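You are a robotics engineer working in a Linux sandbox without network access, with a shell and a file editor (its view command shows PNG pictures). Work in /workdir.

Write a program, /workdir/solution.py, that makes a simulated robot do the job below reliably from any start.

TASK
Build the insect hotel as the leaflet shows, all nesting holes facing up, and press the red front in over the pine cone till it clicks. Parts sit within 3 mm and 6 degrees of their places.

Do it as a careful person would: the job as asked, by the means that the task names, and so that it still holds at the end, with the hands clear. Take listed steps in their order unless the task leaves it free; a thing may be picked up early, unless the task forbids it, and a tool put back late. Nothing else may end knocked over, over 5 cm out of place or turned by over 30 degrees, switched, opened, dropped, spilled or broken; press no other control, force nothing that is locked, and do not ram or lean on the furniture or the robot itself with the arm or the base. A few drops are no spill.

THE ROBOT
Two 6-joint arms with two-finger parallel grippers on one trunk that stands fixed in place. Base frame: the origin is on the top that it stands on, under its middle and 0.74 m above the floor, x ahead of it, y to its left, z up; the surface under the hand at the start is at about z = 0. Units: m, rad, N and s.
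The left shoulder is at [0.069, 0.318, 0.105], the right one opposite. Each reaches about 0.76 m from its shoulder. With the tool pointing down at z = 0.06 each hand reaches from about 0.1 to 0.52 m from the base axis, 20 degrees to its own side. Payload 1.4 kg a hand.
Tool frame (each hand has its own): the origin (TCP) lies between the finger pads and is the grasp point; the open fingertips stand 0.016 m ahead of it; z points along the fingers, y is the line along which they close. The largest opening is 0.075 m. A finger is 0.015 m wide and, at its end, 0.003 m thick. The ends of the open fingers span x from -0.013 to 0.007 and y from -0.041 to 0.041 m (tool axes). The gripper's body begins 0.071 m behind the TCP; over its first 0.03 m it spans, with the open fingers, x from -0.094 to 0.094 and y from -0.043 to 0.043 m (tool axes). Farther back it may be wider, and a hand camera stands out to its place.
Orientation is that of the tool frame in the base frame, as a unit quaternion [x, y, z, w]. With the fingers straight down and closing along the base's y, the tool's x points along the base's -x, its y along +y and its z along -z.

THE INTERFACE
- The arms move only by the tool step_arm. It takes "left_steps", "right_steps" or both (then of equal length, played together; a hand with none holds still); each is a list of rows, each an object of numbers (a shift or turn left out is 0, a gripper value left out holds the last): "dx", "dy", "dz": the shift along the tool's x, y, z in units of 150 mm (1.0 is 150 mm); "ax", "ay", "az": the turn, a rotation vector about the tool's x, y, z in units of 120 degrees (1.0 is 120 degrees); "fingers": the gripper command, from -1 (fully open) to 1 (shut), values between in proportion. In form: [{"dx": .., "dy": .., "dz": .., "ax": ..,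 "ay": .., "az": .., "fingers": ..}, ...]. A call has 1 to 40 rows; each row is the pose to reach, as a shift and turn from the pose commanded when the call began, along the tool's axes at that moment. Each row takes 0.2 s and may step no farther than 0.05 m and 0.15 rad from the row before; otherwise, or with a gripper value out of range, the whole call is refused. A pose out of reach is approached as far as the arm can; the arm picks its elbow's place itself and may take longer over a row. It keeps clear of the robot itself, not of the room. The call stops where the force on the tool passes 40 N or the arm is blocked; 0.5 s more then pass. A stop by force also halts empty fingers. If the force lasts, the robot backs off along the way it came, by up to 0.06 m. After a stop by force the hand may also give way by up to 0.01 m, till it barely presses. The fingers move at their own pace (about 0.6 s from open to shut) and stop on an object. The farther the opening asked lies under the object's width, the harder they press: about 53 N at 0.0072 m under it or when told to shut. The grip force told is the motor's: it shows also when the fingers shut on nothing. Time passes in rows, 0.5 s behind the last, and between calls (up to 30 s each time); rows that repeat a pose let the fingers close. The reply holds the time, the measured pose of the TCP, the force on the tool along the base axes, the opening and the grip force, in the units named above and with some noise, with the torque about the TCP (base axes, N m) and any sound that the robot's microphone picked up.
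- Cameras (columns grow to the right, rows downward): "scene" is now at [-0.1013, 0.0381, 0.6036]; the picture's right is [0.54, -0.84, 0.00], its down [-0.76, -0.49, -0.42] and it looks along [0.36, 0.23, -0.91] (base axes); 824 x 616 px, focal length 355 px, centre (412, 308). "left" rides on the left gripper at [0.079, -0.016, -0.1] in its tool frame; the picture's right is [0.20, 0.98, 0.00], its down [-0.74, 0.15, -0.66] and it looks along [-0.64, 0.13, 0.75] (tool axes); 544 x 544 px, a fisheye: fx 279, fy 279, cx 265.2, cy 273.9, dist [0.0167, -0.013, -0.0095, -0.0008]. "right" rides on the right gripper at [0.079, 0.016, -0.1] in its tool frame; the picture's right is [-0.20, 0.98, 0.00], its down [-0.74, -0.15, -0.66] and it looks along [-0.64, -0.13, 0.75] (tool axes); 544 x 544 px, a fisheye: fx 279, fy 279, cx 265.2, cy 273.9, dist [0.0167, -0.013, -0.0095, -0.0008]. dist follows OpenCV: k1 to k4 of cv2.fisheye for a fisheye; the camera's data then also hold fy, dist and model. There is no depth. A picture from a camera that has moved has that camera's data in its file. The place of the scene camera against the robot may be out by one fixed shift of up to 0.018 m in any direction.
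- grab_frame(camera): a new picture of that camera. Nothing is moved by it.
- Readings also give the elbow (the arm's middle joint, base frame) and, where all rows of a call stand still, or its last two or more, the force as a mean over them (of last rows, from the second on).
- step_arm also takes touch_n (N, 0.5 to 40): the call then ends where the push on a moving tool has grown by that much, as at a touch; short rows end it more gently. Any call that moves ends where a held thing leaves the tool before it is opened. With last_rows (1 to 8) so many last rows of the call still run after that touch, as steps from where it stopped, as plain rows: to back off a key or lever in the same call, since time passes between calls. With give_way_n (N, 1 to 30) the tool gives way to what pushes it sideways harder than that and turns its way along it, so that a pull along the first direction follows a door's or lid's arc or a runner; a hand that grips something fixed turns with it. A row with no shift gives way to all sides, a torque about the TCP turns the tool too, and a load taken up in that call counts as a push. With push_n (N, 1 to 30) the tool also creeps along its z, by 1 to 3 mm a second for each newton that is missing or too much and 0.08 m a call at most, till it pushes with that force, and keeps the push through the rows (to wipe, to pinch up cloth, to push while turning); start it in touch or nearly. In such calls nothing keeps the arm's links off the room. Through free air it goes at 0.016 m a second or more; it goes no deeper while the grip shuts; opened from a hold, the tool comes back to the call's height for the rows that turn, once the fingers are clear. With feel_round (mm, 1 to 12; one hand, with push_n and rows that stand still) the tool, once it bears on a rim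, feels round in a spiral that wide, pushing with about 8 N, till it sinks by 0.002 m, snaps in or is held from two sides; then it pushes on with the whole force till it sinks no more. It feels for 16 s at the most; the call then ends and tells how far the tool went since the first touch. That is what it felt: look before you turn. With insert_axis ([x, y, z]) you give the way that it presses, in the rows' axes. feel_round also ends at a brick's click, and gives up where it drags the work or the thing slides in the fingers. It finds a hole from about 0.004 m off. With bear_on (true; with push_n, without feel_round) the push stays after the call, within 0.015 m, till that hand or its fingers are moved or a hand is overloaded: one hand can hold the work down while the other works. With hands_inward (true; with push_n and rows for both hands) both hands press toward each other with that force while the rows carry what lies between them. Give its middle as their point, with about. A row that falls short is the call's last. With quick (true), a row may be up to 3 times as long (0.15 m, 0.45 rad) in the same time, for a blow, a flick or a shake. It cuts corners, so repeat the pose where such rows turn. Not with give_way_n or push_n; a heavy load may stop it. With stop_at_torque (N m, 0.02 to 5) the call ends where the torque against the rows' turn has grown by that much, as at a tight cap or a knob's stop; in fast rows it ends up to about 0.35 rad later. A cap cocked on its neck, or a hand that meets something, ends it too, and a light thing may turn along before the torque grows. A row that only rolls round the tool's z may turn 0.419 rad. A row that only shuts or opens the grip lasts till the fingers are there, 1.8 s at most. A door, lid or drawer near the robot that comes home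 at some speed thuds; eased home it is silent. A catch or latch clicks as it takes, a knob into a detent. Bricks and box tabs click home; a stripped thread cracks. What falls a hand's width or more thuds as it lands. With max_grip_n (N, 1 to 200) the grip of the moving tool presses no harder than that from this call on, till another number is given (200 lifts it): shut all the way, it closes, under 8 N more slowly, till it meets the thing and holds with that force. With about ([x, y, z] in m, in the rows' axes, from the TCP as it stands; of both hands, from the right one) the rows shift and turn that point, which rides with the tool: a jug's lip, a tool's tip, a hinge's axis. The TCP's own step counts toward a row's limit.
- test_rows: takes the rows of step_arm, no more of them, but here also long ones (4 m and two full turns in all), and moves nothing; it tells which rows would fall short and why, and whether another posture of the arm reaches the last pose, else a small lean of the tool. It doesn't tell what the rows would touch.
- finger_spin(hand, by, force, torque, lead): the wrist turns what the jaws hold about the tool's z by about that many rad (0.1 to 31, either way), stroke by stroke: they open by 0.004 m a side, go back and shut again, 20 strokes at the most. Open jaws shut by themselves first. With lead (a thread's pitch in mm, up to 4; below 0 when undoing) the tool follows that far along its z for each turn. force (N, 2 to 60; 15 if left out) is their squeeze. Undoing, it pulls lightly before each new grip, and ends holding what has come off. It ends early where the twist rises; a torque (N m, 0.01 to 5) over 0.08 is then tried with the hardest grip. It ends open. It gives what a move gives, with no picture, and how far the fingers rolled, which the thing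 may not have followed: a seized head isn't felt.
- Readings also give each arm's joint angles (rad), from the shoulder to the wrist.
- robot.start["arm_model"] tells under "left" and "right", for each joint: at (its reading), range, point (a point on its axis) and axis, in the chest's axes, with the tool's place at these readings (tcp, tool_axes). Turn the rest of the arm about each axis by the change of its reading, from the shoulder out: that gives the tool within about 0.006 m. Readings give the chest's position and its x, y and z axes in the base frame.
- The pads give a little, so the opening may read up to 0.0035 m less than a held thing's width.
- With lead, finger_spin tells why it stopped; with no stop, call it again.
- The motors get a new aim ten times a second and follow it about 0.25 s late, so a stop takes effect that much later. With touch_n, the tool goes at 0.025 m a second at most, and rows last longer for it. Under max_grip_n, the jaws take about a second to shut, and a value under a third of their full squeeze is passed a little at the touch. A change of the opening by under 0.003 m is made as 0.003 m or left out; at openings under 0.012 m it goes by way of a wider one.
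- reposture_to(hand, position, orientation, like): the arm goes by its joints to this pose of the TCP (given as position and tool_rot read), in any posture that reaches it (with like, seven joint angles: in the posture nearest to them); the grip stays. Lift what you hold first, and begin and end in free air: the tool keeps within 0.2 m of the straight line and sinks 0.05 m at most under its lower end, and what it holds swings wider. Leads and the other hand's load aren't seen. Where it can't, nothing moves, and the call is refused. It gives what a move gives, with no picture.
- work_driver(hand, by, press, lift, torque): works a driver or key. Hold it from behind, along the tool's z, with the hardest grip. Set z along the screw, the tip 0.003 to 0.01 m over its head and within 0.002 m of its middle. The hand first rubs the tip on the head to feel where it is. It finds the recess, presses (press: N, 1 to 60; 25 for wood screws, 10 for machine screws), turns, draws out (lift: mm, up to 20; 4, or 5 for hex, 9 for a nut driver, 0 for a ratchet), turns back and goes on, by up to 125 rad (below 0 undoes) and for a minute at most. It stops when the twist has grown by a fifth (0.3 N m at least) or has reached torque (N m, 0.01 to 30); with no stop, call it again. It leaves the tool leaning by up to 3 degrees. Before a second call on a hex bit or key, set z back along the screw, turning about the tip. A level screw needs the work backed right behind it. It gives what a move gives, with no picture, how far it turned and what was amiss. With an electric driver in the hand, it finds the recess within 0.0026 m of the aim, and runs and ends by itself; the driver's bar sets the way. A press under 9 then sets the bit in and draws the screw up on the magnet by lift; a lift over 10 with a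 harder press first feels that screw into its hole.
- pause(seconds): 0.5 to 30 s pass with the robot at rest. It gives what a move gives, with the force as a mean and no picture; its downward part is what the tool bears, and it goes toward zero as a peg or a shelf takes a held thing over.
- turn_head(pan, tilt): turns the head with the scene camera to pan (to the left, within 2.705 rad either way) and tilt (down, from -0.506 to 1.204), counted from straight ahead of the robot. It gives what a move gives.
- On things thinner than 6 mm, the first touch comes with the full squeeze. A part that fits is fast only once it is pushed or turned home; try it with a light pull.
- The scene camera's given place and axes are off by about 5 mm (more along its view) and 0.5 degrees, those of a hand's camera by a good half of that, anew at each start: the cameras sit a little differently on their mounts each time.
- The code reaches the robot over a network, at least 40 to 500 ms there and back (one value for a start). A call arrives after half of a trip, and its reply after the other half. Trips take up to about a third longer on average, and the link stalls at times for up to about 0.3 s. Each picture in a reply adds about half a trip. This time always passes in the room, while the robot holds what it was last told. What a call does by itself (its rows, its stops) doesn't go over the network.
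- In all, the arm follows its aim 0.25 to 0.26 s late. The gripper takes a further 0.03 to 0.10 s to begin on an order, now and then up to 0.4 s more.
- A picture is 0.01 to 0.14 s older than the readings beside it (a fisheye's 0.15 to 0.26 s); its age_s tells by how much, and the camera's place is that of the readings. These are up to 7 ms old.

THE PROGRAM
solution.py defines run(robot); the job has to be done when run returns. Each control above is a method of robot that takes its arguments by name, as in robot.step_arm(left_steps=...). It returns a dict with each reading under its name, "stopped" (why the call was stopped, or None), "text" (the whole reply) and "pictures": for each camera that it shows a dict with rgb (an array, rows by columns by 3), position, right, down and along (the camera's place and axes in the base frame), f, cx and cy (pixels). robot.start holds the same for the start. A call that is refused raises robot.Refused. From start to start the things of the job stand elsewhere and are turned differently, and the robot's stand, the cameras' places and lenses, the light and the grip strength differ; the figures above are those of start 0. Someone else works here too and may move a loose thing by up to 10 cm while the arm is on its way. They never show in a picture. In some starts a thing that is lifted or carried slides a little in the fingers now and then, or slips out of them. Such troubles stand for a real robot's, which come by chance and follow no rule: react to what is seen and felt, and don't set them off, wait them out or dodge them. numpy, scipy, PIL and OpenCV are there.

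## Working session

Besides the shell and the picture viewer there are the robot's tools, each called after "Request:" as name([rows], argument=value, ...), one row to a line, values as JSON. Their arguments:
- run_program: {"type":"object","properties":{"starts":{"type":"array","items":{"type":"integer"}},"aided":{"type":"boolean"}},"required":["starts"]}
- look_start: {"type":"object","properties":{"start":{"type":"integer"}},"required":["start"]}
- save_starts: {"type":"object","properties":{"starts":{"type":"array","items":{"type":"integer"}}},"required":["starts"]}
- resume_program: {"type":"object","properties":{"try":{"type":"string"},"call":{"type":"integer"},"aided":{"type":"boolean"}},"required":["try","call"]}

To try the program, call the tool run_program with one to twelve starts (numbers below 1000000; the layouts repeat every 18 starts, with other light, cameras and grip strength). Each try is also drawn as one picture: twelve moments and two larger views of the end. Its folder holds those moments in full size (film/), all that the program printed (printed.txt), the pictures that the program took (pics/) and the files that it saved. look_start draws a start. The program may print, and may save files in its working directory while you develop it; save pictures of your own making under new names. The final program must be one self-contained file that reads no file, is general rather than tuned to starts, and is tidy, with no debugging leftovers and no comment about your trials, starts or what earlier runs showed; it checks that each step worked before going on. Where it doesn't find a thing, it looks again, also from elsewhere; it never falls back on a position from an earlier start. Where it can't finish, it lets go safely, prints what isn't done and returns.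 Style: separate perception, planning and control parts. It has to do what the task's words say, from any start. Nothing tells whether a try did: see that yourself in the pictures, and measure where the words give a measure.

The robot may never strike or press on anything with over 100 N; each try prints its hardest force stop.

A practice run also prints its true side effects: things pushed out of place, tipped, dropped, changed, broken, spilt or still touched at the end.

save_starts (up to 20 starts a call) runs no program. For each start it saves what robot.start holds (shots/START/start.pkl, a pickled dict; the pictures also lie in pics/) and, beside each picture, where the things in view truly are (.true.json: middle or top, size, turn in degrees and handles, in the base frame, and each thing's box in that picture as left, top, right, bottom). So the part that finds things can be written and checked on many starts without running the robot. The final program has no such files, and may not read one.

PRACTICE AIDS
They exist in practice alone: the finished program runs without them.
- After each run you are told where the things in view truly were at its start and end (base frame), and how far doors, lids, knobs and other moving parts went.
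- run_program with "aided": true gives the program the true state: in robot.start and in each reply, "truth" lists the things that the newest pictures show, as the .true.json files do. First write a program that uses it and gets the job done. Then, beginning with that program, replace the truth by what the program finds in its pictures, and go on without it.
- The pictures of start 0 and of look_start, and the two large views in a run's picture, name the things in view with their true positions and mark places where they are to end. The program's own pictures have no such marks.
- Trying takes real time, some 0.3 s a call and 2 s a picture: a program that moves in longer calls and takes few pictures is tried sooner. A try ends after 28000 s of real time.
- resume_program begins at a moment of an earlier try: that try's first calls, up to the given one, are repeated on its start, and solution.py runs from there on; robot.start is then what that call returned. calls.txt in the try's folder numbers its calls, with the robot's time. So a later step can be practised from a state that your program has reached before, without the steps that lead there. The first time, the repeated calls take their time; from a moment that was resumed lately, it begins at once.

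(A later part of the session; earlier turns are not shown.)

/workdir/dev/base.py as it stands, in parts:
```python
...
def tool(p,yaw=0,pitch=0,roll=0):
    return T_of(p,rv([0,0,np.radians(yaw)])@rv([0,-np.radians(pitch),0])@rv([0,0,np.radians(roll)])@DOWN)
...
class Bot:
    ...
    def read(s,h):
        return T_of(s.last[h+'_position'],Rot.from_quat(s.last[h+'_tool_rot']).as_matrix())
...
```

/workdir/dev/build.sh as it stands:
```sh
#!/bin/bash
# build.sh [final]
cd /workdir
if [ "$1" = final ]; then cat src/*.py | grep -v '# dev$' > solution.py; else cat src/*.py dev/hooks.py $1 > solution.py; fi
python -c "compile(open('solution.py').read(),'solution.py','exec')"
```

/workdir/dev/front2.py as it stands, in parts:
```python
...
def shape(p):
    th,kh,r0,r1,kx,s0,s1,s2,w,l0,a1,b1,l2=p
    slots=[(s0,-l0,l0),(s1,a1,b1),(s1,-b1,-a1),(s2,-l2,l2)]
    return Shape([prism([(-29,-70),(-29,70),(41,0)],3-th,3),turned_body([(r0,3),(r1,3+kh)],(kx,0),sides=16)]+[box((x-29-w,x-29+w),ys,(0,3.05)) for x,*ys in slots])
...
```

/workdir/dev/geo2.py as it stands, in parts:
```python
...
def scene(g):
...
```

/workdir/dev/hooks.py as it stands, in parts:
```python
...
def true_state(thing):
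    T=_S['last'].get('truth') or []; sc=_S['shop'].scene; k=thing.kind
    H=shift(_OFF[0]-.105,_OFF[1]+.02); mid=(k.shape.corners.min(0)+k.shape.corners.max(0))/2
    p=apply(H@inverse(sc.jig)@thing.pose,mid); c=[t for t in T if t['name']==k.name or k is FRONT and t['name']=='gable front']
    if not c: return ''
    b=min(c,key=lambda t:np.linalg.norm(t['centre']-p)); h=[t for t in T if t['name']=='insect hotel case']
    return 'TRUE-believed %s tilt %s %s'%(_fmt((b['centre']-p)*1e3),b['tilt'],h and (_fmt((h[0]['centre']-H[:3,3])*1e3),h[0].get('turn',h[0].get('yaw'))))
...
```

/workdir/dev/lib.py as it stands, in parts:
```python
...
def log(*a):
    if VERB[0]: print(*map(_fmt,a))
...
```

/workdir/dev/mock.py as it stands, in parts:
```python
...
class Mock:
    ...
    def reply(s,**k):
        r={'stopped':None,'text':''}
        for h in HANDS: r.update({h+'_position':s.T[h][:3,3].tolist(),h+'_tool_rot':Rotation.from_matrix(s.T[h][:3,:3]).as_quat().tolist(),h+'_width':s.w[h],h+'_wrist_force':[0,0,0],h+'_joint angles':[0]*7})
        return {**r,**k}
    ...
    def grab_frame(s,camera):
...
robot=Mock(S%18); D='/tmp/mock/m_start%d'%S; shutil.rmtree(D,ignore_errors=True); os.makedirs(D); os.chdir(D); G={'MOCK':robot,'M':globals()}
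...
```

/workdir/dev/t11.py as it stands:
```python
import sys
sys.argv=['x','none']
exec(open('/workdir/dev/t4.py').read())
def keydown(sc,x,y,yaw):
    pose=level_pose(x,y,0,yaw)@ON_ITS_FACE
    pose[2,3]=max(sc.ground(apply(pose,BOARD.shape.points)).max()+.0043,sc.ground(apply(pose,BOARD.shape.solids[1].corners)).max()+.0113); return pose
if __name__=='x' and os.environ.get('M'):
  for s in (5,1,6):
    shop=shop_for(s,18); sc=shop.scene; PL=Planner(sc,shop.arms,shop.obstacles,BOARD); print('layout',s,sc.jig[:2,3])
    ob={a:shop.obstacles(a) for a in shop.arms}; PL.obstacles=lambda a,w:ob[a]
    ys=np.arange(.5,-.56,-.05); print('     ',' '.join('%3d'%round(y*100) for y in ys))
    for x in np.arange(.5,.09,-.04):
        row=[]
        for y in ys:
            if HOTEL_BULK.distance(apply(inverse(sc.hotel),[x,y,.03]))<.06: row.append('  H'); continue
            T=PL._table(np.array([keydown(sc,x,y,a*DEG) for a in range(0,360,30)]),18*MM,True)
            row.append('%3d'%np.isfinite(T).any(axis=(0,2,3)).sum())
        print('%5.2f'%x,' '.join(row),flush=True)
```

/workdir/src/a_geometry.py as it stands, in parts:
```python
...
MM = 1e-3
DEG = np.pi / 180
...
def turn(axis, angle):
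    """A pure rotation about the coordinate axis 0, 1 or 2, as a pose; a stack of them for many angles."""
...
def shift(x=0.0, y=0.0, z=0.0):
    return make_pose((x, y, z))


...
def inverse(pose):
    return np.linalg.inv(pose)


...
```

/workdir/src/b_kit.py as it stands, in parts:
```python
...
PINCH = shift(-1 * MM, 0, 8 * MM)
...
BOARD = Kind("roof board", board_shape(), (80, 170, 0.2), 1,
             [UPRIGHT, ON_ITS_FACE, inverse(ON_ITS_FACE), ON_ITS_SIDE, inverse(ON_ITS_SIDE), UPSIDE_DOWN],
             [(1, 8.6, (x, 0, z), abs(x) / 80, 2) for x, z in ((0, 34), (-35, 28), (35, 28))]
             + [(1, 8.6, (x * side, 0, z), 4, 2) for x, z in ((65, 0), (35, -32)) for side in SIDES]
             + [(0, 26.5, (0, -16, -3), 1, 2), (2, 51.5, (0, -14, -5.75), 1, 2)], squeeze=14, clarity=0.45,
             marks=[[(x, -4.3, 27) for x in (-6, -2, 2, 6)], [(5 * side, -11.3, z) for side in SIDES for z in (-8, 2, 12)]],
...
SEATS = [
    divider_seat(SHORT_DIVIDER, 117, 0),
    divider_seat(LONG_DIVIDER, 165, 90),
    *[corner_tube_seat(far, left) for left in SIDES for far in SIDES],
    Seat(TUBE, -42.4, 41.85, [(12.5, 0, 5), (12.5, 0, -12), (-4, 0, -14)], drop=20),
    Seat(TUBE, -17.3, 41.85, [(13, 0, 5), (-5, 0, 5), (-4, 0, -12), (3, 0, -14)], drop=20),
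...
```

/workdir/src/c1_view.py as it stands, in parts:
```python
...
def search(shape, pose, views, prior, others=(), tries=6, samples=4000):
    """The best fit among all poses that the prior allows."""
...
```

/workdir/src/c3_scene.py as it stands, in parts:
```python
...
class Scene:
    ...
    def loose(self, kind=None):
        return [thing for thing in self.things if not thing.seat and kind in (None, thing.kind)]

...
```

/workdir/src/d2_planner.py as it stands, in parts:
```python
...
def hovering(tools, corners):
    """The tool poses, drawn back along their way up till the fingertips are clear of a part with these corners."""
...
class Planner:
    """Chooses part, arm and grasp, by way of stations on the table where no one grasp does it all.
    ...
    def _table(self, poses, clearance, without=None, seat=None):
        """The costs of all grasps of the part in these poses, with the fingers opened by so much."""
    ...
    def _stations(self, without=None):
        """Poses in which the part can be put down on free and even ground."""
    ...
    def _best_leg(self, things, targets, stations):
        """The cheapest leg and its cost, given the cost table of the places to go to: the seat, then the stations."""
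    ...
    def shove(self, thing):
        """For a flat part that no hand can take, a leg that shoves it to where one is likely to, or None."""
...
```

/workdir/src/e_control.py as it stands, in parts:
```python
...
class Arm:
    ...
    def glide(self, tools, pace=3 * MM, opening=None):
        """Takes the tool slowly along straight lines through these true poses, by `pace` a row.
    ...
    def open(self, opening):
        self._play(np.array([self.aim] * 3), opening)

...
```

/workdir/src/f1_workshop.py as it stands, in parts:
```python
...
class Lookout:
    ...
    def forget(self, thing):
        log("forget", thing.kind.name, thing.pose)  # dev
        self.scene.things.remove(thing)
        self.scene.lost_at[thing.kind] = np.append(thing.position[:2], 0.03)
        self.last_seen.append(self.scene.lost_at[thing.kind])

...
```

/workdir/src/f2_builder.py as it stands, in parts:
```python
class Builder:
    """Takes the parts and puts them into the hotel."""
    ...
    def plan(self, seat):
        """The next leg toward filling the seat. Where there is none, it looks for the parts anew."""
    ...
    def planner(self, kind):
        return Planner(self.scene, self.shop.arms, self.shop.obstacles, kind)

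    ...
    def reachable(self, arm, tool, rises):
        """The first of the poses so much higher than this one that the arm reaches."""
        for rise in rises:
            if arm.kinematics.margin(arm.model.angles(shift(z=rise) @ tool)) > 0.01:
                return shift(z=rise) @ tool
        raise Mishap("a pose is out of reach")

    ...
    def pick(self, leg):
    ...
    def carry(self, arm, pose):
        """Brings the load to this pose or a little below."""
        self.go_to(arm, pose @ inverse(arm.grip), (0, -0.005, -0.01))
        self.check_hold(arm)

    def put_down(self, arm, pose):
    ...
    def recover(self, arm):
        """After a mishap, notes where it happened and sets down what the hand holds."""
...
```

```bash
cd /workdir; cat > dev/x7.py <<'E'

PICK={s:[17,18] for s in range(1000)}
_N=int(os.environ.get('NPUT',9))
def _tilt(tag,shop,arm,thing):
    shop.robot.grab_frame(camera=arm.hand); log('TILT',tag,true_state(thing),'open',arm.opening*1e3,'F',np.array(arm.reply[arm.hand+'_wrist_force'],float))
def _let_go(self,arm):
    th=arm.held; g=inverse(th.pose)@arm.tool
    if th.seat: return _lg(self,arm)
    log('PUT',th.pose,'pinch',(g@PINCH)[:3,3]*1e3,'pitch',np.degrees(np.arccos(-arm.tool[2,2])))
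    _tilt('held',self.shop,arm,th)
    hover, arm.held = hovering(arm.tool, arm.held.corners), None
    arm.open(arm.opening + 2 * MM + Planner.RELEASE)
    _tilt('open',self.shop,arm,th)
    arm.glide([self.reachable(arm, hover, rises) for rises in ((0, -0.005, -0.01), (0.02, 0.01, 0, -0.005, -0.01))], 5 * MM)
    _tilt('gone',self.shop,arm,th)
_lg=Builder.let_go; Builder.let_go=_let_go
_build=Builder.build
def _b(self):
    rng=np.random.default_rng(_START); n=0
    for i in range(_N+12):
        if n>_N: break
        leg=self.plan(SEATS[18]); th=leg.thing; PL=self.planner(BOARD)
        if th.pose[2,2]>.9 and leg.width:
            st=PL._stations(); st=st[st[:,2,2]>.9]
            if n==_N: st=st[st[:,0,3]<.27]
            costs=PL._table(np.array([th.pose,*st]),PL.CLEARANCES[0]); costs[:,0]=np.inf
            costs=costs+rng.uniform(0,1.0,(2,len(st)+1,1,1))+rng.uniform(0,1.0,costs.shape[-1])
            leg=PL._best_leg([th],costs,st)[0] or leg; n+=1
        if leg.station is None: break
        try:
            if not leg.width: self.shove(leg); continue
            self.pick(leg); arm=leg.arm
            if n<=_N: self.put_down(arm,leg.station@leg.symmetry); continue
            pose=leg.station@leg.symmetry; self.carry(arm,shift(z=25*MM)@pose)
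            foot=pose@shift(z=-.0395); arm.glide([shift(z=3*MM)@foot@turn(0,22*DEG)@shift(z=.0395)@inverse(arm.grip)]); arm.held=None; arm.open(.075); log('TOPPLED',pose)
            arm.glide([self.reachable(arm,arm.tool,np.linspace(.06,0,7))],5*MM); th.pose=pose; _tilt('forced',self.shop,arm,th); self.lookout.forget(th)
            for o in self.scene.loose(BOARD): o.troubles=0
        except Mishap as m:
            log('MISHAP',m); self.recover(leg.arm)
    _build(self)
Builder.build=_b
E
bash dev/build.sh dev/x7.py; NPUT=2 timeout 560 python dev/mock.py 5 dev/x7.py | tail -5; grep -E "PUT|TILT|TOPP|MISHAP|shove|LEG|Trace|Error|end" /tmp/mock/m_start5/log.txt | cut -c1-170
```

```text
mock 5 calls 194 cpu 98 bad [(0, 196), (1, 249), (2, 108), (3, 105), (4, 142), (5, 120), (6, 110), (7, 132), (8, 103), (9, 101), (10, 105), (11, 562), (12, 215), (13, 217), (14, 237), (15, 187), (16, 322)] mishaps 0 hits 12
  65   50 ends roof board <398.4 -334.7 50.7 yaw-0.1 lean-0.1,-0.2> 2
  65   56 LEG roof board right <398.4 -334.7 50.7 yaw-0.1 lean-0.1,-0.2> grasp <395.9 -334.8 92.4 yaw179.9 lean10.1,0.1 DOWN> to <242.9 -525.0 39.5 yaw-150.0 lean0.0,0.0>
  80   60 PUT <273.1 -285.0 51.5 yaw-60.0 lean0.0,0.0> pinch [-0.0 -0.0 22.7] pitch 9.95
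  81   60 TILT held  open 8.4 F [0.00 0.00 0.00]
  83   60 TILT open  open 16.4 F [0.00 0.00 0.00]
  85   60 TILT gone  open 16.4 F [0.00 0.00 0.00]
  85   66 LEG roof board right <273.1 -285.0 51.5 yaw-60.0 lean0.0,0.0> grasp <272.6 -284.2 93.5 yaw120.0 lean0.0,-0.0 DOWN> to <272.9 -525.0 39.5 yaw60.0 lean0.0,0.0>
 100   70 PUT <332.9 -465.1 39.5 yaw60.0 lean0.0,0.0> pinch [1.3 0.2 21.5] pitch 9.59
 101   71 TILT held  open 8.4 F [0.00 0.00 0.00]
 103   71 TILT open  open 16.4 F [0.00 0.00 0.00]
 105   71 TILT gone  open 16.4 F [0.00 0.00 0.00]
 105   71 LEG roof board right <332.9 -465.1 39.5 yaw60.0 lean0.0,0.0> grasp <334.8 -461.9 80.7 yaw60.0 lean-9.8,-17.2 DOWN> to None
 117   75 TOPPLED <137.9 -524.9 39.5 yaw180.0 lean0.0,0.0>
 119   75 TILT forced  open 75 F [0.00 0.00 0.00]
 131   84 ends roof board <397.5 -270.1 51.6 yaw0.2 lean-0.4,0.7> 1
 131   90 LEG roof board right <397.5 -270.1 51.6 yaw0.2 lean-0.4,0.7> grasp <394.8 -269.6 93.2 yaw-179.7 lean10.4,-0.7 DOWN> to <303.3 -105.1 51.5 yaw0.0 lean0.0,0.0>
 148   91 PUT <303.3 -105.1 51.5 yaw0.0 lean0.0,0.0> pinch [0.1 -0.3 22.0] pitch 9.89
 149   91 TILT held  open 8.4 F [0.00 0.00 0.00]
 151   91 TILT open  open 16.4 F [0.00 0.00 0.00]
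 153   92 TILT gone  open 16.4 F [0.00 0.00 0.00]
 153   92 LEG roof board left <303.3 -105.1 51.5 yaw0.0 lean0.0,0.0> grasp <298.4 -105.1 91.9 yaw180.0 lean30.0,0.0 DOWN> to None
 172   93 LEG roof board right <137.8 -510.2 38.3 yaw-180.0 lean-0.1,22.0> grasp <134.1 -494.8 76.4 yaw-172.2 lean20.1,-20.6 DOWN> to None
 194   95 end cpu 98.8 MB 318
```

```bash
cd /workdir; bash dev/build.sh dev/x7.py
```

```text
(no output)
```

Request:
run_program(starts=[110,111,112,113,114,115,116,117,118,119], aided=true)

```text
start 110: the program ran to its end; ended at 958 s after 398 calls; force stops 0; side effects: none; picture: runs/032_start110/film.png
truly, at the start (base frame, m): short divider middle [0.4, -0.145, 0.038], turned 0.0 degrees; long divider middle [0.4, -0.205, 0.038], turned 0.0 degrees; bamboo tube middle [0.257, 0.412, 0.046], turned 51.0 degrees; bamboo tube middle [0.189, 0.415, 0.034], turned -8.0 degrees; bamboo tube middle [0.174, 0.2, 0.034], turned 145.0 degrees; bamboo tube middle [0.173, 0.28, 0.034], turned 15.0 degrees; bamboo tube middle [0.489, 0.289, 0.046], turned 45.0 degrees; bamboo tube middle [0.305, 0.31, 0.046], turned 160.0 degrees; bamboo tube middle [0.401, 0.256, 0.046], turned 26.0 degrees; bamboo tube middle [0.305, 0.19, 0.046], turned -100.0 degrees; drilled block middle [0.163, -0.123, 0.034], turned 162.0 degrees; drilled block middle [0.162, -0.026, 0.034], turned 11.0 degrees; drilled block middle [0.188, -0.197, 0.034], turned -26.0 degrees; nesting brick middle [0.218, -0.398, 0.042], turned 86.0 degrees; reed bundle middle [0.379, 0.158, 0.046], turned -77.0 degrees; pine cone middle [0.458, 0.195, 0.033], turned -90.0 degrees
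truly, at the end (base frame, m): short divider middle [0.4, -0.145, 0.038], turned 0.0 degrees; long divider middle [0.4, -0.205, 0.038], turned 0.0 degrees; bamboo tube middle [0.257, 0.412, 0.046], turned 51.0 degrees; bamboo tube middle [0.189, 0.415, 0.034], turned -8.0 degrees; bamboo tube middle [0.174, 0.2, 0.034], turned 145.0 degrees; bamboo tube middle [0.173, 0.28, 0.034], turned 15.0 degrees; bamboo tube middle [0.489, 0.289, 0.046], turned 45.0 degrees; bamboo tube middle [0.305, 0.31, 0.046], turned 160.0 degrees; bamboo tube middle [0.401, 0.256, 0.046], turned 26.0 degrees; bamboo tube middle [0.305, 0.19, 0.046], turned -100.0 degrees; drilled block middle [0.163, -0.123, 0.034], turned 162.0 degrees; drilled block middle [0.162, -0.026, 0.034], turned 11.0 degrees; drilled block middle [0.188, -0.197, 0.034], turned -26.0 degrees; nesting brick middle [0.218, -0.398, 0.042], turned 87.0 degrees; reed bundle middle [0.379, 0.158, 0.046], turned -77.0 degrees; pine cone middle [0.458, 0.195, 0.033], turned -90.0 degrees

start 111: the program ran to its end; ended at 1506 s after 556 calls; force stops 0; side effects: none; picture: runs/032_start111/film.png
truly, at the start (base frame, m): short divider middle [0.4, -0.145, 0.038], turned 0.0 degrees; long divider middle [0.4, -0.205, 0.038], turned 0.0 degrees; bamboo tube middle [0.164, 0.316, 0.034], turned -5.0 degrees; bamboo tube middle [0.193, 0.013, 0.034], turned -16.0 degrees; bamboo tube middle [0.173, 0.107, 0.034], turned -147.0 degrees; bamboo tube middle [0.375, 0.435, 0.034], turned 80.0 degrees; bamboo tube middle [0.332, 0.417, 0.046], turned -77.0 degrees; bamboo tube middle [0.339, 0.249, 0.046], turned -88.0 degrees; bamboo tube middle [0.305, 0.19, 0.046], turned -100.0 degrees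; drilled block middle [0.269, -0.129, 0.046], turned -5.0 degrees; drilled block middle [0.175, -0.068, 0.034], turned -159.0 degrees; drilled block middle [0.172, -0.143, 0.034], turned -96.0 degrees; nesting brick middle [0.215, -0.27, 0.046], turned 56.0 degrees; reed bundle middle [0.385, 0.19, 0.046], turned -90.0 degrees; pine cone middle [0.469, 0.187, 0.033], turned 16.0 degrees; roof board middle [0.4, -0.274, 0.052], turned 0.0 degrees
truly, at the end (base frame, m): short divider middle [0.4, -0.145, 0.038], turned 0.0 degrees; long divider middle [0.4, -0.205, 0.038], turned 0.0 degrees; bamboo tube middle [0.169, 0.374, 0.034], turned 24.0 degrees; bamboo tube middle [0.164, 0.316, 0.034], turned -5.0 degrees; bamboo tube middle [0.193, 0.013, 0.034], turned -16.0 degrees; bamboo tube middle [0.173, 0.107, 0.034], turned -147.0 degrees; bamboo tube middle [0.375, 0.435, 0.034], turned 80.0 degrees; bamboo tube middle [0.332, 0.417, 0.046], turned -77.0 degrees; bamboo tube middle [0.339, 0.249, 0.046], turned -88.0 degrees; bamboo tube middle [0.305, 0.19, 0.046], turned -100.0 degrees; drilled block middle [0.269, -0.129, 0.046], turned -5.0 degrees; drilled block middle [0.175, -0.068, 0.034], turned -159.0 degrees; drilled block middle [0.172, -0.143, 0.034], turned -96.0 degrees; nesting brick middle [0.215, -0.27, 0.046], turned 56.0 degrees; reed bundle middle [0.385, 0.19, 0.046], turned -90.0 degrees; pine cone middle [0.469, 0.187, 0.033], turned 16.0 degrees

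start 112: the program ran to its end; ended at 1150 s after 424 calls; force stops 0; side effects: ih roof on the floor; picture: runs/032_start112/film.png
truly, at the start (base frame, m): short divider middle [0.4, -0.045, 0.038], turned 0.0 degrees; long divider middle [0.4, -0.105, 0.038], turned 0.0 degrees; bamboo tube middle [0.197, 0.483, 0.034], turned -164.0 degrees; bamboo tube middle [0.17, 0.429, 0.034], turned -9.0 degrees; bamboo tube middle [0.15, 0.121, 0.034], turned 101.0 degrees; bamboo tube middle [0.188, 0.211, 0.034], turned 52.0 degrees; bamboo tube middle [0.488, 0.388, 0.046], turned -5.0 degrees; bamboo tube middle [0.404, 0.563, 0.012], turned 0.0 degrees; bamboo tube middle [0.357, 0.378, 0.046], turned 179.0 degrees; bamboo tube middle [0.305, 0.29, 0.046], turned -100.0 degrees; drilled block middle [0.168, -0.11, 0.034], turned 103.0 degrees; drilled block middle [0.18, 0.062, 0.039], turned 110.0 degrees; drilled block middle [0.257, -0.115, 0.046], turned -10.0 degrees; nesting brick middle [0.181, -0.223, 0.041], turned -10.0 degrees; reed bundle middle [0.376, 0.267, 0.046], turned 29.0 degrees; pine cone middle [0.458, 0.295, 0.033], turned -90.0 degrees
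truly, at the end (base frame, m): short divider middle [0.4, -0.045, 0.038], turned 0.0 degrees; long divider middle [0.4, -0.105, 0.038], turned 0.0 degrees; bamboo tube middle [0.197, 0.483, 0.034], turned -164.0 degrees; bamboo tube middle [0.17, 0.429, 0.034], turned -9.0 degrees; bamboo tube middle [0.15, 0.121, 0.034], turned 101.0 degrees; bamboo tube middle [0.188, 0.211, 0.034], turned 52.0 degrees; bamboo tube middle [0.488, 0.388, 0.046], turned -5.0 degrees; bamboo tube middle [0.404, 0.563, 0.012], turned 0.0 degrees; bamboo tube middle [0.357, 0.378, 0.046], turned 179.0 degrees; bamboo tube middle [0.305, 0.29, 0.046], turned -100.0 degrees; drilled block middle [0.168, -0.11, 0.034], turned 103.0 degrees; drilled block middle [0.18, 0.062, 0.039], turned 110.0 degrees; drilled block middle [0.257, -0.115, 0.046], turned -10.0 degrees; nesting brick middle [0.181, -0.223, 0.041], turned -9.0 degrees; reed bundle middle [0.376, 0.267, 0.046], turned 29.0 degrees; pine cone middle [0.458, 0.295, 0.033], turned -90.0 degrees
Stopped: no roof board is to be found within reach. Not put in: roof board.

start 113: the program ran to its end; ended at 1075 s after 394 calls; force stops 0; side effects: none; picture: runs/032_start113/film.png
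truly, at the start (base frame, m): short divider middle [0.4, -0.145, 0.038], turned 0.0 degrees; long divider middle [0.4, -0.205, 0.038], turned 0.0 degrees; bamboo tube middle [0.165, 0.315, 0.012], turned -90.0 degrees; bamboo tube middle [0.15, 0.097, 0.034], turned -106.0 degrees; bamboo tube middle [0.173, 0.153, 0.012], turned 91.0 degrees; bamboo tube middle [0.301, 0.463, 0.012], turned -179.0 degrees; bamboo tube middle [0.305, 0.31, 0.046], turned 160.0 degrees; bamboo tube middle [0.305, 0.25, 0.046], turned -150.0 degrees; bamboo tube middle [0.305, 0.19, 0.046], turned -100.0 degrees; drilled block middle [0.166, -0.027, 0.034], turned 60.0 degrees; drilled block middle [0.165, -0.207, 0.025], turned 93.0 degrees; drilled block middle [0.145, 0.044, 0.034], turned 104.0 degrees; nesting brick middle [0.243, -0.44, 0.025], turned 11.0 degrees; reed bundle middle [0.375, 0.199, 0.046], turned -172.0 degrees; pine cone middle [0.458, 0.195, 0.033], turned -90.0 degrees; roof board middle [0.4, -0.274, 0.052], turned 0.0 degrees
truly, at the end (base frame, m): short divider middle [0.4, -0.145, 0.038], turned 0.0 degrees; long divider middle [0.4, -0.205, 0.038], turned 0.0 degrees; bamboo tube middle [0.171, 0.4, 0.034], turned -75.0 degrees; bamboo tube middle [0.165, 0.315, 0.012], turned -90.0 degrees; bamboo tube middle [0.15, 0.097, 0.034], turned -106.0 degrees; bamboo tube middle [0.173, 0.153, 0.012], turned 91.0 degrees; bamboo tube middle [0.301, 0.463, 0.012], turned -179.0 degrees; bamboo tube middle [0.305, 0.31, 0.046], turned 160.0 degrees; bamboo tube middle [0.305, 0.25, 0.046], turned -150.0 degrees; bamboo tube middle [0.305, 0.19, 0.046], turned -100.0 degrees; drilled block middle [0.166, -0.027, 0.034], turned 60.0 degrees; drilled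 block middle [0.165, -0.207, 0.025], turned 93.0 degrees; drilled block middle [0.145, 0.044, 0.034], turned 104.0 degrees; nesting brick middle [0.275, -0.314, 0.037], turned -90.0 degrees; reed bundle middle [0.375, 0.199, 0.046], turned -172.0 degrees; pine cone middle [0.458, 0.195, 0.033], turned -90.0 degrees

start 114: the program ran to its end; ended at 1047 s after 408 calls; force stops 0; side effects: none; picture: runs/032_start114/film.png
truly, at the start (base frame, m): short divider middle [0.4, -0.345, 0.038], turned 0.0 degrees; long divider middle [0.4, -0.405, 0.038], turned 0.0 degrees; bamboo tube middle [0.166, 0.201, 0.012], turned 91.0 degrees; bamboo tube middle [0.193, 0.147, 0.034], turned 140.0 degrees; bamboo tube middle [0.172, 0.067, 0.012], turned -86.0 degrees; bamboo tube middle [0.145, -0.079, 0.034], turned 90.0 degrees; bamboo tube middle [0.298, 0.218, 0.046], turned 97.0 degrees; bamboo tube middle [0.393, 0.123, 0.046], turned -161.0 degrees; bamboo tube middle [0.403, 0.071, 0.046], turned 84.0 degrees; bamboo tube middle [0.305, -0.01, 0.046], turned -100.0 degrees; drilled block middle [0.278, -0.381, 0.046], turned 52.0 degrees; drilled block middle [0.165, -0.46, 0.034], turned 33.0 degrees; drilled block middle [0.189, -0.169, 0.034], turned -170.0 degrees; nesting brick middle [0.217, -0.575, 0.046], turned 168.0 degrees; reed bundle middle [0.387, 0.003, 0.046], turned 82.0 degrees; pine cone middle [0.461, 0.019, 0.033], turned 91.0 degrees
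truly, at the end (base frame, m): short divider middle [0.4, -0.345, 0.038], turned 0.0 degrees; long divider middle [0.4, -0.405, 0.038], turned 0.0 degrees; bamboo tube middle [0.166, 0.201, 0.012], turned 91.0 degrees; bamboo tube middle [0.193, 0.147, 0.034], turned 140.0 degrees; bamboo tube middle [0.172, 0.067, 0.012], turned -86.0 degrees; bamboo tube middle [0.145, -0.079, 0.034], turned 90.0 degrees; bamboo tube middle [0.298, 0.218, 0.046], turned 97.0 degrees; bamboo tube middle [0.393, 0.123, 0.046], turned -161.0 degrees; bamboo tube middle [0.403, 0.071, 0.046], turned 84.0 degrees; bamboo tube middle [0.305, -0.01, 0.046], turned -100.0 degrees; drilled block middle [0.278, -0.381, 0.046], turned 52.0 degrees; drilled block middle [0.165, -0.46, 0.034], turned 33.0 degrees; drilled block middle [0.189, -0.169, 0.034], turned -170.0 degrees; nesting brick middle [0.217, -0.575, 0.046], turned 168.0 degrees; reed bundle middle [0.387, 0.003, 0.046], turned 82.0 degrees; pine cone middle [0.461, 0.019, 0.033], turned 91.0 degrees
Not sure that it sits in its place: a roof board.

start 115: the program ran to its end; ended at 1777 s after 633 calls; force stops 0; side effects: none; picture: runs/032_start115/film.png
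truly, at the start (base frame, m): short divider middle [0.4, 0.055, 0.038], turned 0.0 degrees; long divider middle [0.4, -0.005, 0.038], turned 0.0 degrees; bamboo tube middle [0.245, 0.57, 0.046], turned -90.0 degrees; bamboo tube middle [0.189, 0.577, 0.034], turned 83.0 degrees; bamboo tube middle [0.212, 0.361, 0.046], turned -50.0 degrees; bamboo tube middle [0.158, 0.432, 0.034], turned 146.0 degrees; bamboo tube middle [0.277, 0.664, 0.012], turned -177.0 degrees; bamboo tube middle [0.536, 0.557, 0.012], turned -90.0 degrees; bamboo tube middle [0.288, 0.344, 0.046], turned 21.0 degrees; bamboo tube middle [0.305, 0.39, 0.046], turned -100.0 degrees; drilled block middle [0.154, 0.213, 0.034], turned 153.0 degrees; drilled block middle [0.248, 0.057, 0.046], turned -111.0 degrees; drilled block middle [0.161, 0.077, 0.034], turned 140.0 degrees; nesting brick middle [0.174, -0.08, 0.04], turned -132.0 degrees; reed bundle middle [0.373, 0.364, 0.046], turned -122.0 degrees; pine cone middle [0.458, 0.395, 0.033], turned -90.0 degrees
truly, at the end (base frame, m): short divider middle [0.4, 0.055, 0.038], turned 0.0 degrees; long divider middle [0.4, -0.005, 0.038], turned 0.0 degrees; bamboo tube middle [0.212, 0.361, 0.046], turned -50.0 degrees; bamboo tube middle [0.536, 0.557, 0.012], turned -90.0 degrees; bamboo tube middle [0.288, 0.344, 0.046], turned 21.0 degrees; bamboo tube middle [0.305, 0.39, 0.046], turned -100.0 degrees; drilled block middle [0.154, 0.213, 0.034], turned 153.0 degrees; drilled block middle [0.248, 0.057, 0.046], turned -111.0 degrees; drilled block middle [0.162, 0.078, 0.034], turned 142.0 degrees; nesting brick middle [0.177, -0.068, 0.041], turned -162.0 degrees; reed bundle middle [0.373, 0.364, 0.046], turned -122.0 degrees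; pine cone middle [0.458, 0.395, 0.033], turned -90.0 degrees; roof board middle [0.401, 0.167, 0.053], turned -135.0 degrees; roof board middle [0.401, 0.273, 0.053], turned -45.0 degrees; gable front middle [0.416, 0.52, 0.024], turned -90.0 degrees; insect hotel case middle [0.346, 0.22, 0.052], turned -90.0 degrees

start 116: the program ran to its end; ended at 2789 s after 958 calls; force stops 0; side effects: none; picture: runs/032_start116/film.png
truly, at the start (base frame, m): short divider middle [0.4, -0.045, 0.038], turned 0.0 degrees; long divider middle [0.4, -0.105, 0.038], turned 0.0 degrees; bamboo tube middle [0.145, 0.446, 0.034], turned 9.0 degrees; bamboo tube middle [0.224, 0.508, 0.046], turned 1.0 degrees; bamboo tube middle [0.162, 0.235, 0.012], turned -92.0 degrees; bamboo tube middle [0.286, 0.504, 0.046], turned -15.0 degrees; bamboo tube middle [0.375, 0.518, 0.046], turned 165.0 degrees; bamboo tube middle [0.305, 0.35, 0.046], turned -150.0 degrees; bamboo tube middle [0.305, 0.29, 0.046], turned -100.0 degrees; drilled block middle [0.17, 0.115, 0.034], turned -149.0 degrees; drilled block middle [0.16, 0.017, 0.034], turned -15.0 degrees; drilled block middle [0.179, -0.06, 0.034], turned -33.0 degrees; nesting brick middle [0.257, -0.178, 0.046], turned -94.0 degrees; reed bundle middle [0.385, 0.29, 0.046], turned -90.0 degrees; pine cone middle [0.477, 0.309, 0.033], turned 56.0 degrees; roof board middle [0.4, -0.174, 0.052], turned 0.0 degrees
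truly, at the end (base frame, m): short divider middle [0.4, -0.045, 0.038], turned 0.0 degrees; long divider middle [0.4, -0.105, 0.038], turned 0.0 degrees; bamboo tube middle [0.224, 0.508, 0.046], turned 1.0 degrees; bamboo tube middle [0.196, 0.371, 0.034], turned -157.0 degrees; bamboo tube middle [0.162, 0.235, 0.012], turned -92.0 degrees; bamboo tube middle [0.286, 0.504, 0.046], turned -15.0 degrees; bamboo tube middle [0.375, 0.518, 0.046], turned 165.0 degrees; bamboo tube middle [0.305, 0.35, 0.046], turned -150.0 degrees; bamboo tube middle [0.305, 0.29, 0.046], turned -100.0 degrees; drilled block middle [0.17, 0.115, 0.034], turned -149.0 degrees; drilled block middle [0.094, 0.475, 0.034], turned 90.0 degrees; drilled block middle [0.199, -0.425, 0.034], turned -90.0 degrees; nesting brick middle [0.257, -0.178, 0.046], turned -94.0 degrees; reed bundle middle [0.385, 0.29, 0.046], turned -90.0 degrees; pine cone middle [0.477, 0.309, 0.033], turned 56.0 degrees; roof board middle [0.106, -0.087, 0.008], turned -25.0 degrees
Stopped: no roof board is to be found within reach. Not put in: roof board.

start 117: the program ran to its end; ended at 2148 s after 738 calls; force stops 0; side effects: none; picture: runs/032_start117/film.png
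truly, at the start (base frame, m): short divider middle [0.4, -0.145, 0.038], turned 0.0 degrees; long divider middle [0.4, -0.205, 0.038], turned 0.0 degrees; bamboo tube middle [0.162, 0.331, 0.034], turned -35.0 degrees; bamboo tube middle [0.184, 0.417, 0.034], turned 123.0 degrees; bamboo tube middle [0.181, 0.127, 0.034], turned 43.0 degrees; bamboo tube middle [0.15, 0.051, 0.034], turned -150.0 degrees; bamboo tube middle [0.337, 0.417, 0.046], turned -172.0 degrees; bamboo tube middle [0.34, 0.323, 0.046], turned -129.0 degrees; bamboo tube middle [0.305, 0.25, 0.046], turned -150.0 degrees; bamboo tube middle [0.305, 0.19, 0.046], turned -100.0 degrees; drilled block middle [0.156, 0.197, 0.012], turned 98.0 degrees; drilled block middle [0.173, -0.258, 0.034], turned 57.0 degrees; drilled block middle [0.182, -0.06, 0.034], turned 7.0 degrees; nesting brick middle [0.213, -0.377, 0.046], turned 161.0 degrees; reed bundle middle [0.369, 0.157, 0.046], turned -38.0 degrees; pine cone middle [0.458, 0.195, 0.033], turned -90.0 degrees
truly, at the end (base frame, m): short divider middle [0.4, -0.145, 0.038], turned 0.0 degrees; long divider middle [0.4, -0.205, 0.038], turned 0.0 degrees; bamboo tube middle [0.162, 0.331, 0.034], turned -35.0 degrees; bamboo tube middle [0.184, 0.417, 0.034], turned 123.0 degrees; bamboo tube middle [0.181, 0.127, 0.034], turned 43.0 degrees; bamboo tube middle [0.15, 0.051, 0.034], turned -150.0 degrees; bamboo tube middle [0.337, 0.417, 0.046], turned -172.0 degrees; bamboo tube middle [0.34, 0.323, 0.046], turned -129.0 degrees; bamboo tube middle [0.305, 0.25, 0.046], turned -150.0 degrees; bamboo tube middle [0.305, 0.19, 0.046], turned -100.0 degrees; drilled block middle [0.156, 0.197, 0.012], turned 98.0 degrees; drilled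 block middle [0.173, -0.258, 0.034], turned 57.0 degrees; drilled block middle [0.182, -0.06, 0.034], turned 7.0 degrees; nesting brick middle [0.125, -0.015, 0.034], turned -91.0 degrees; reed bundle middle [0.372, 0.159, 0.046], turned -39.0 degrees; pine cone middle [0.458, 0.195, 0.033], turned -90.0 degrees
Stopped: every try with the roof board went wrong. Not put in: roof board.

start 118: the program ran to its end; ended at 1860 s after 706 calls; force stops 0; side effects: none; picture: runs/032_start118/film.png
truly, at the start (base frame, m): short divider middle [0.4, -0.245, 0.038], turned 0.0 degrees; long divider middle [0.4, -0.305, 0.038], turned 0.0 degrees; bamboo tube middle [0.189, 0.237, 0.034], turned -43.0 degrees; bamboo tube middle [0.17, 0.286, 0.012], turned -88.0 degrees; bamboo tube middle [0.149, 0.051, 0.034], turned 94.0 degrees; bamboo tube middle [0.195, 0.156, 0.034], turned 73.0 degrees; bamboo tube middle [0.305, 0.27, 0.046], turned 110.0 degrees; bamboo tube middle [0.292, 0.369, 0.012], turned -179.0 degrees; bamboo tube middle [0.305, 0.15, 0.046], turned -150.0 degrees; bamboo tube middle [0.305, 0.09, 0.046], turned -100.0 degrees; drilled block middle [0.282, -0.214, 0.046], turned 8.0 degrees; drilled block middle [0.158, -0.1, 0.034], turned 2.0 degrees; drilled block middle [0.19, -0.205, 0.034], turned 163.0 degrees; nesting brick middle [0.168, -0.439, 0.039], turned -121.0 degrees; reed bundle middle [0.385, 0.09, 0.046], turned -90.0 degrees; pine cone middle [0.468, 0.055, 0.033], turned 19.0 degrees
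truly, at the end (base frame, m): short divider middle [0.4, -0.245, 0.038], turned 0.0 degrees; long divider middle [0.4, -0.305, 0.038], turned 0.0 degrees; bamboo tube middle [0.189, 0.237, 0.034], turned -43.0 degrees; bamboo tube middle [0.17, 0.286, 0.012], turned -88.0 degrees; bamboo tube middle [0.149, 0.051, 0.034], turned 94.0 degrees; bamboo tube middle [0.195, 0.156, 0.034], turned 73.0 degrees; bamboo tube middle [0.305, 0.27, 0.046], turned 110.0 degrees; bamboo tube middle [0.292, 0.369, 0.012], turned -179.0 degrees; bamboo tube middle [0.305, 0.15, 0.046], turned -150.0 degrees; bamboo tube middle [0.305, 0.09, 0.046], turned -100.0 degrees; drilled block middle [0.282, -0.214, 0.046], turned 8.0 degrees; drilled block middle [0.158, -0.1, 0.034], turned 2.0 degrees; drilled block middle [0.19, -0.205, 0.034], turned 163.0 degrees; nesting brick middle [0.168, -0.438, 0.039], turned -120.0 degrees; reed bundle middle [0.385, 0.09, 0.046], turned -90.0 degrees; pine cone middle [0.468, 0.055, 0.033], turned 19.0 degrees

start 119: the program ran to its end; ended at 1211 s after 412 calls; force stops 0; side effects: none; picture: runs/032_start119/film.png
truly, at the start (base frame, m): short divider middle [0.4, -0.045, 0.038], turned 0.0 degrees; long divider middle [0.4, -0.105, 0.038], turned 0.0 degrees; bamboo tube middle [0.161, 0.442, 0.012], turned -89.0 degrees; bamboo tube middle [0.171, 0.555, 0.012], turned 49.0 degrees; bamboo tube middle [0.161, 0.35, 0.012], turned 90.0 degrees; bamboo tube middle [0.163, 0.018, 0.034], turned 27.0 degrees; bamboo tube middle [0.522, 0.385, 0.023], turned 94.0 degrees; bamboo tube middle [0.305, 0.41, 0.046], turned 160.0 degrees; bamboo tube middle [0.342, 0.352, 0.046], turned -156.0 degrees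; bamboo tube middle [0.307, 0.249, 0.046], turned 72.0 degrees; drilled block middle [0.148, -0.075, 0.034], turned 176.0 degrees; drilled block middle [0.167, -0.162, 0.034], turned 93.0 degrees; drilled block middle [0.284, -0.159, 0.046], turned -135.0 degrees; nesting brick middle [0.217, -0.258, 0.046], turned 7.0 degrees; reed bundle middle [0.385, 0.29, 0.046], turned -90.0 degrees; pine cone middle [0.458, 0.295, 0.033], turned -90.0 degrees
truly, at the end (base frame, m): short divider middle [0.4, -0.045, 0.038], turned 0.0 degrees; long divider middle [0.4, -0.105, 0.038], turned 0.0 degrees; bamboo tube middle [0.161, 0.442, 0.012], turned -89.0 degrees; bamboo tube middle [0.161, 0.35, 0.012], turned 90.0 degrees; bamboo tube middle [0.163, 0.018, 0.034], turned 27.0 degrees; bamboo tube middle [0.522, 0.385, 0.023], turned 94.0 degrees; bamboo tube middle [0.305, 0.41, 0.046], turned 160.0 degrees; bamboo tube middle [0.342, 0.352, 0.046], turned -156.0 degrees; bamboo tube middle [0.307, 0.249, 0.046], turned 72.0 degrees; drilled block middle [0.148, -0.075, 0.034], turned 176.0 degrees; drilled block middle [0.167, -0.162, 0.034], turned 93.0 degrees; drilled block middle [0.284, -0.159, 0.046], turned -135.0 degrees; nesting brick middle [0.217, -0.258, 0.046], turned 7.0 degrees; reed bundle middle [0.385, 0.29, 0.046], turned -90.0 degrees; pine cone middle [0.458, 0.295, 0.033], turned -90.0 degrees; roof board middle [0.401, 0.066, 0.053], turned -135.0 degrees
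```

```bash
cd /workdir; for s in 110 111 112 113 114 115 116 117 118 119; do echo == $s; python - <<E
import re
L=open('runs/032_start$s/log.txt').read().split('\n'); out=[]
for l in L:
    if ' PUT ' in l:
        m=re.search(r'<(\S+) (\S+) (\S+) yaw(\S+) lean(\S+?)[ >].*pinch \[(.*?)\] pitch (\S+)',l); out.append([l.split()[0],'%4.0f %4.0f y%4.0f'%tuple(float(m.group(i)) for i in (1,2,4)),'z'+m.group(3),'pinch',m.group(6),'p%.0f'%float(m.group(7))])
    elif ' TILT ' in l and out:
        m=re.search(r'TILT (\w+) (?:TRUE-believed \[(.*?)\] tilt (\S+))?',l); out[-1].append(m.group(1)[0]+':'+str(m.group(3)))
for o in out: print(*o)
E
done
```

```text
== 110
85  307 -475 y-120 z39.5 pinch 1.8 0.3 33.8 p0 h:None o:None g:None
103  279 -265 y -60 z51.5 pinch -0.0 -0.1 30.7 p10 h:None o:None g:None
123  171 -534 y  30 z39.5 pinch 0.2 0.4 32.6 p10 h:None o:None g:None
142  234 -250 y -90 z51.5 pinch 0.0 -0.3 31.2 p0 h:None o:None g:None
161  141 -534 y-150 z39.5 pinch -1.1 -0.4 37.6 p12 h:None o:None g:None
180  247 -475 y   0 z39.5 pinch 0.3 -0.1 32.2 p0 h:None o:None g:None
200  231 -535 y  30 z39.5 pinch -1.8 0.4 34.3 p10 h:None o:None g:None
246  247 -475 y   0 z39.5 pinch 0.4 0.8 30.8 p1 h:None o:None g:None f:None
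288  116   36 y -30 z39.5 pinch 1.2 0.7 31.2 p9 h:None o:None g:None
371  141 -534 y  30 z39.5 pinch -0.0 0.9 34.0 p10 h:None o:None g:None
== 111
79  201 -513 y-150 z39.5 pinch 1.4 0.1 35.3 p10 h:None o:None g:None
98   96 -469 y  60 z39.5 pinch 0.1 0.4 32.4 p0 h:None o:None g:None
119   92  116 y -60 z39.5 pinch 0.6 -0.3 33.0 p19 h:None o:None g:None
138  306 -512 y-150 z39.5 pinch 0.8 -1.0 31.9 p29 h:None o:None g:None
156  171 -513 y  90 z39.5 pinch 0.8 -0.3 31.0 p19 h:None o:None g:None
175  261 -453 y-120 z39.5 pinch 1.8 -0.9 31.8 p1 h:None o:None g:None
195   96 -469 y-150 z39.5 pinch -1.6 -1.0 32.5 p20 h:None o:None g:None
213  186 -453 y -90 z39.5 pinch -0.2 -0.9 31.7 p1 h:None o:None g:None
233   96 -484 y -90 z39.5 pinch -1.5 0.1 33.4 p0 h:None o:None g:None f:None
286   92  131 y -30 z39.5 pinch 0.9 1.8 33.6 p0 h:None o:None g:None
395  290 -287 y  60 z51.5 pinch 2.2 0.7 40.8 p10 h:None o:None g:None
505  437  134 y -90 z84.5 pinch 65.0 1.3 5.0 p60 h:None o:None g:None
527  393  -92 y 180 z51.5 pinch 32.8 2.5 24.0 p41 h:None o:None g:None
== 112
79  260 -410 y -60 z39.5 pinch -1.1 -0.8 31.7 p19 h:None o:None g:None
97  380 -411 y  30 z39.5 pinch -0.1 0.5 30.4 p19 h:None o:None g:None
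116  111 -110 y 120 z39.5 pinch 1.9 0.5 37.1 p9 h:None o:None g:None
135  260 -395 y   0 z39.5 pinch 0.2 -0.3 40.3 p9 h:0 o:0 g:None
153  230 -350 y  30 z39.5 pinch 0.9 0.3 32.9 p19 h:None o:None g:None
172  455 -351 y -30 z39.5 pinch -0.9 -0.3 29.5 p21 h:None o:None g:None
190  320 -426 y   0 z39.5 pinch 0.7 1.2 31.3 p19 h:None o:None g:None
208  306 -186 y  90 z51.5 pinch 0.7 -0.1 32.8 p9 h:None o:None g:None
226  350 -426 y  30 z39.5 pinch -0.9 -0.9 31.0 p31 h:None o:None g:None f:None
270  352   -6 y   0 z51.5 pinch -0.5 0.0 30.3 p19 h:1 o:0 g:0
== 113
90  392 -536 y -60 z39.5 pinch 0.5 0.6 29.7 p11 h:None o:None g:None
109  273 -250 y  60 z51.5 pinch -0.2 -0.1 31.5 p20 h:None o:None g:None
127  242 -505 y   0 z39.5 pinch 1.5 -1.5 32.3 p29 h:None o:None g:None
145  408 -491 y  30 z39.5 pinch -0.2 0.2 31.1 p29 h:None o:None g:None
165   92 -535 y -30 z39.5 pinch 36.1 1.5 27.9 p10 h:None o:None g:None
184  182 -535 y -90 z39.5 pinch -0.7 0.1 30.3 p10 h:None o:None g:None
203  438 -461 y -30 z39.5 pinch -1.6 0.5 30.4 p20 h:None o:None g:None
221  212 -535 y -60 z39.5 pinch -0.6 -0.2 31.1 p29 h:None o:None g:None
240  273 -250 y  90 z51.5 pinch 0.4 1.1 32.0 p0 h:None o:None g:None f:None
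279  303 -115 y   0 z51.5 pinch -1.6 0.2 31.8 p9 h:None o:None g:None
331  273 -325 y   0 z36.5 pinch 1.15 0.91 -0.28 p0 h:90 o:90 g:90
361  362 -491 y  90 z39.5 pinch -2.0 2.0 38.3 p9 h:None o:None g:None
== 114
97  119 -637 y-150 z39.5 pinch -0.1 0.7 36.5 p0 h:None o:None g:None
117  103  113 y  90 z39.5 pinch -0.1 0.3 32.3 p10 h:None o:None g:None
137  194 -682 y -30 z39.5 pinch -1.7 0.4 32.0 p20 h:0 o:0 g:0
156  209 -652 y -30 z39.5 pinch 0.8 0.3 31.2 p20 h:None o:None g:None
174  104 -712 y-120 z39.5 pinch 1.5 2.1 32.7 p30 h:0 o:0 g:0
195  163   -6 y 120 z39.5 pinch 1.4 0.9 30.9 p19 h:None o:None g:None
216  104 -472 y-120 z39.5 pinch -0.4 -0.1 32.6 p20 h:None o:None g:None
235  149 -667 y-120 z39.5 pinch 0.3 -0.0 31.6 p10 h:0 o:0 g:0
253  104 -502 y 180 z39.5 pinch 0.2 -0.8 34.0 p0 h:None o:None g:None f:None
327  178    8 y  60 z72.5 pinch -63.7 0.5 8.1 p7 h:1 o:1 g:1
350  448  324 y   0 z39.5 pinch 4.1 -0.9 33.2 p61 h:0 o:0 g:0
369  148  -22 y-120 z39.5 pinch -0.9 -0.7 33.7 p10 h:None o:None g:None
== 115
101  350 -190 y   0 z39.5 pinch -0.6 0.3 34.5 p10 h:0 o:0 g:0
119  350 -310 y  90 z39.5 pinch -35.3 0.8 26.1 p1 h:0 o:0 g:0
137  305 -310 y  90 z39.5 pinch -1.1 0.2 32.3 p10 h:0 o:0 g:0
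155  395 -281 y -30 z39.5 pinch -0.3 -0.4 36.3 p9 h:0 o:0 g:0
174  215 -205 y -60 z39.5 pinch 0.3 0.3 32.0 p1 h:0 o:0 g:0
192  440 -311 y -30 z39.5 pinch -1.3 -0.5 33.3 p20 h:0 o:0 g:0
210  230 -310 y -30 z39.5 pinch 0.9 0.2 39.1 p9 h:0 o:0 g:0
229  275 -250 y 120 z39.5 pinch 0.2 0.7 31.8 p0 h:0 o:0 g:0 f:0
295  230 -280 y 120 z4.3 pinch 0.5 -14.7 -5.1 p9 h:90 o:90 g:90
364  470 -311 y -30 z72.5 pinch 1.6 -17.3 -7.0 p53 h:None o:None g:None
384  275  -25 y -60 z51.5 pinch -3.6 -0.9 37.0 p42 h:0 o:0 g:0
474  140  -10 y  60 z39.5 pinch -38.0 -0.7 36.1 p5 h:180 o:180 g:180
512  365 -220 y-120 z72.5 pinch -31.3 0.2 -29.8 p42 h:90 o:90 g:None
577  260 -310 y-120 z39.5 pinch -0.7 -1.1 40.4 p6 h:0 o:0 g:0
602   95  -85 y  60 z39.5 pinch -0.1 -0.2 33.8 p1 h:0 o:0 g:0
== 116
88  441 -408 y -30 z39.5 pinch -1.3 -0.4 32.2 p10 h:0 o:0 g:0
107  276 -348 y  60 z39.5 pinch -1.4 -0.8 32.6 p10 h:None o:None g:None
125  351 -408 y 180 z39.5 pinch -0.5 1.1 31.4 p0 h:0 o:0 g:0
144  112   12 y-120 z39.5 pinch 1.8 0.8 29.5 p0 h:None o:None g:None
163  201 -408 y 120 z39.5 pinch 1.3 1.0 31.7 p10 h:1 o:0 g:0
182  351 -408 y-120 z39.5 pinch 1.2 -0.4 33.4 p0 h:None o:None g:None
200  456 -408 y -90 z39.5 pinch 2.5 -2.8 32.3 p20 h:0 o:0 g:0
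219  291 -348 y  60 z39.5 pinch -2.0 -0.1 29.5 p9 h:0 o:0 g:0
237  201 -408 y  60 z39.5 pinch -1.1 -0.3 32.1 p20 h:0 o:0 g:0 f:None
281  307   12 y   0 z51.5 pinch 0.8 -0.3 32.5 p10 h:90 o:90 g:90
335  201 -408 y   0 z34.0 pinch -3.6 -1.1 26.9 p1 h:0 o:0 g:0
367   97  492 y-180 z34.0 pinch -0.1 -0.1 28.0 p0 h:1 o:0 g:0
== 117
77  261 -478 y -90 z39.5 pinch 0.7 -0.7 32.2 p10 h:None o:None g:None
95  411 -521 y   0 z39.5 pinch -1.5 -1.2 31.5 p20 h:None o:None g:None
122  276 -523 y -30 z39.5 pinch 0.5 -0.4 34.9 p30 h:None o:None g:None
142  288 -283 y -90 z51.5 pinch 1.9 -0.0 32.9 p0 h:None o:None g:None
161  366 -462 y  60 z39.5 pinch 0.8 0.9 32.7 p0 h:None o:None g:None
180  261 -478 y -90 z39.5 pinch -1.2 -1.4 32.2 p19 h:None o:None g:None
198  156 -524 y-150 z39.5 pinch 0.2 -0.8 31.1 p10 h:None o:None g:None
217  302 -162 y-120 z51.5 pinch -0.1 0.7 31.0 p10 h:None o:None g:None
236  321 -522 y 150 z39.5 pinch 0.6 -0.6 36.5 p9 h:None o:None g:None f:None
281  103   90 y   0 z39.5 pinch 0.1 -0.6 32.3 p10 h:None o:None g:None
342  120  -15 y-180 z34.0 pinch 0.5 -1.6 30.9 p3 h:0 o:0 g:0
== 118
78  264 -560 y-120 z39.5 pinch 35.0 -0.4 26.5 p20 h:None o:None g:None
96  159 -619 y-150 z39.5 pinch 0.3 0.5 31.3 p9 h:None o:None g:None
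154  100 -498 y 180 z39.5 pinch 1.0 -0.1 33.1 p0 h:None o:None g:None
173   99 -558 y  30 z39.5 pinch 1.4 -1.2 36.7 p0 h:None o:None g:None
191  159 -559 y  30 z39.5 pinch -0.7 -0.7 31.6 p1 h:None o:None g:None
210  204 -604 y-150 z39.5 pinch 0.9 -0.2 31.1 p1 h:None o:None g:None f:None
286  100 -498 y   0 z39.5 pinch 1.1 1.0 40.4 p2 h:None o:None g:None
578  180  -19 y -60 z72.5 pinch 35.3 4.6 -30.1 p52 h:None o:None g:None
599  349  414 y -60 z39.5 pinch -0.5 -2.0 34.8 p29 h:None o:None g:None
652  250 -500 y   0 z39.5 pinch 2.1 1.6 39.1 p2 h:None o:None g:None
679  129 -618 y  30 z39.5 pinch 2.5 0.9 34.6 p0 h:None o:None g:None
== 119
83  442 -438 y -60 z39.5 pinch -0.8 0.2 36.1 p10 h:None o:None g:None
105  277 -438 y -30 z39.5 pinch 4.3 -1.5 33.6 p40 h:None o:None g:None
124  442 -438 y  30 z39.5 pinch -0.6 0.2 29.8 p10 h:None o:None g:None
148  397 -393 y   0 z39.5 pinch 0.7 0.5 32.5 p10 h:0 o:0 g:0
166  232 -377 y  60 z39.5 pinch -0.5 0.9 30.7 p20 h:None o:None g:None
186  307 -393 y -90 z39.5 pinch 0.5 -0.7 30.6 p10 h:None o:None g:None
204  382 -438 y -90 z39.5 pinch 0.5 -0.7 30.2 p19 h:None o:None g:None
223  172 -437 y -60 z39.5 pinch 0.8 0.3 29.8 p0 h:0 o:0 g:0
242  217 -392 y -90 z39.5 pinch 35.8 -0.0 25.1 p0 h:0 o:0 g:0 f:90
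286  309  -18 y   0 z51.5 pinch -0.4 0.1 32.7 p10 h:90 o:90 g:90
356  382 -378 y  60 z39.5 pinch -29.2 -0.6 -38.0 p10 h:1 o:1 g:0
```

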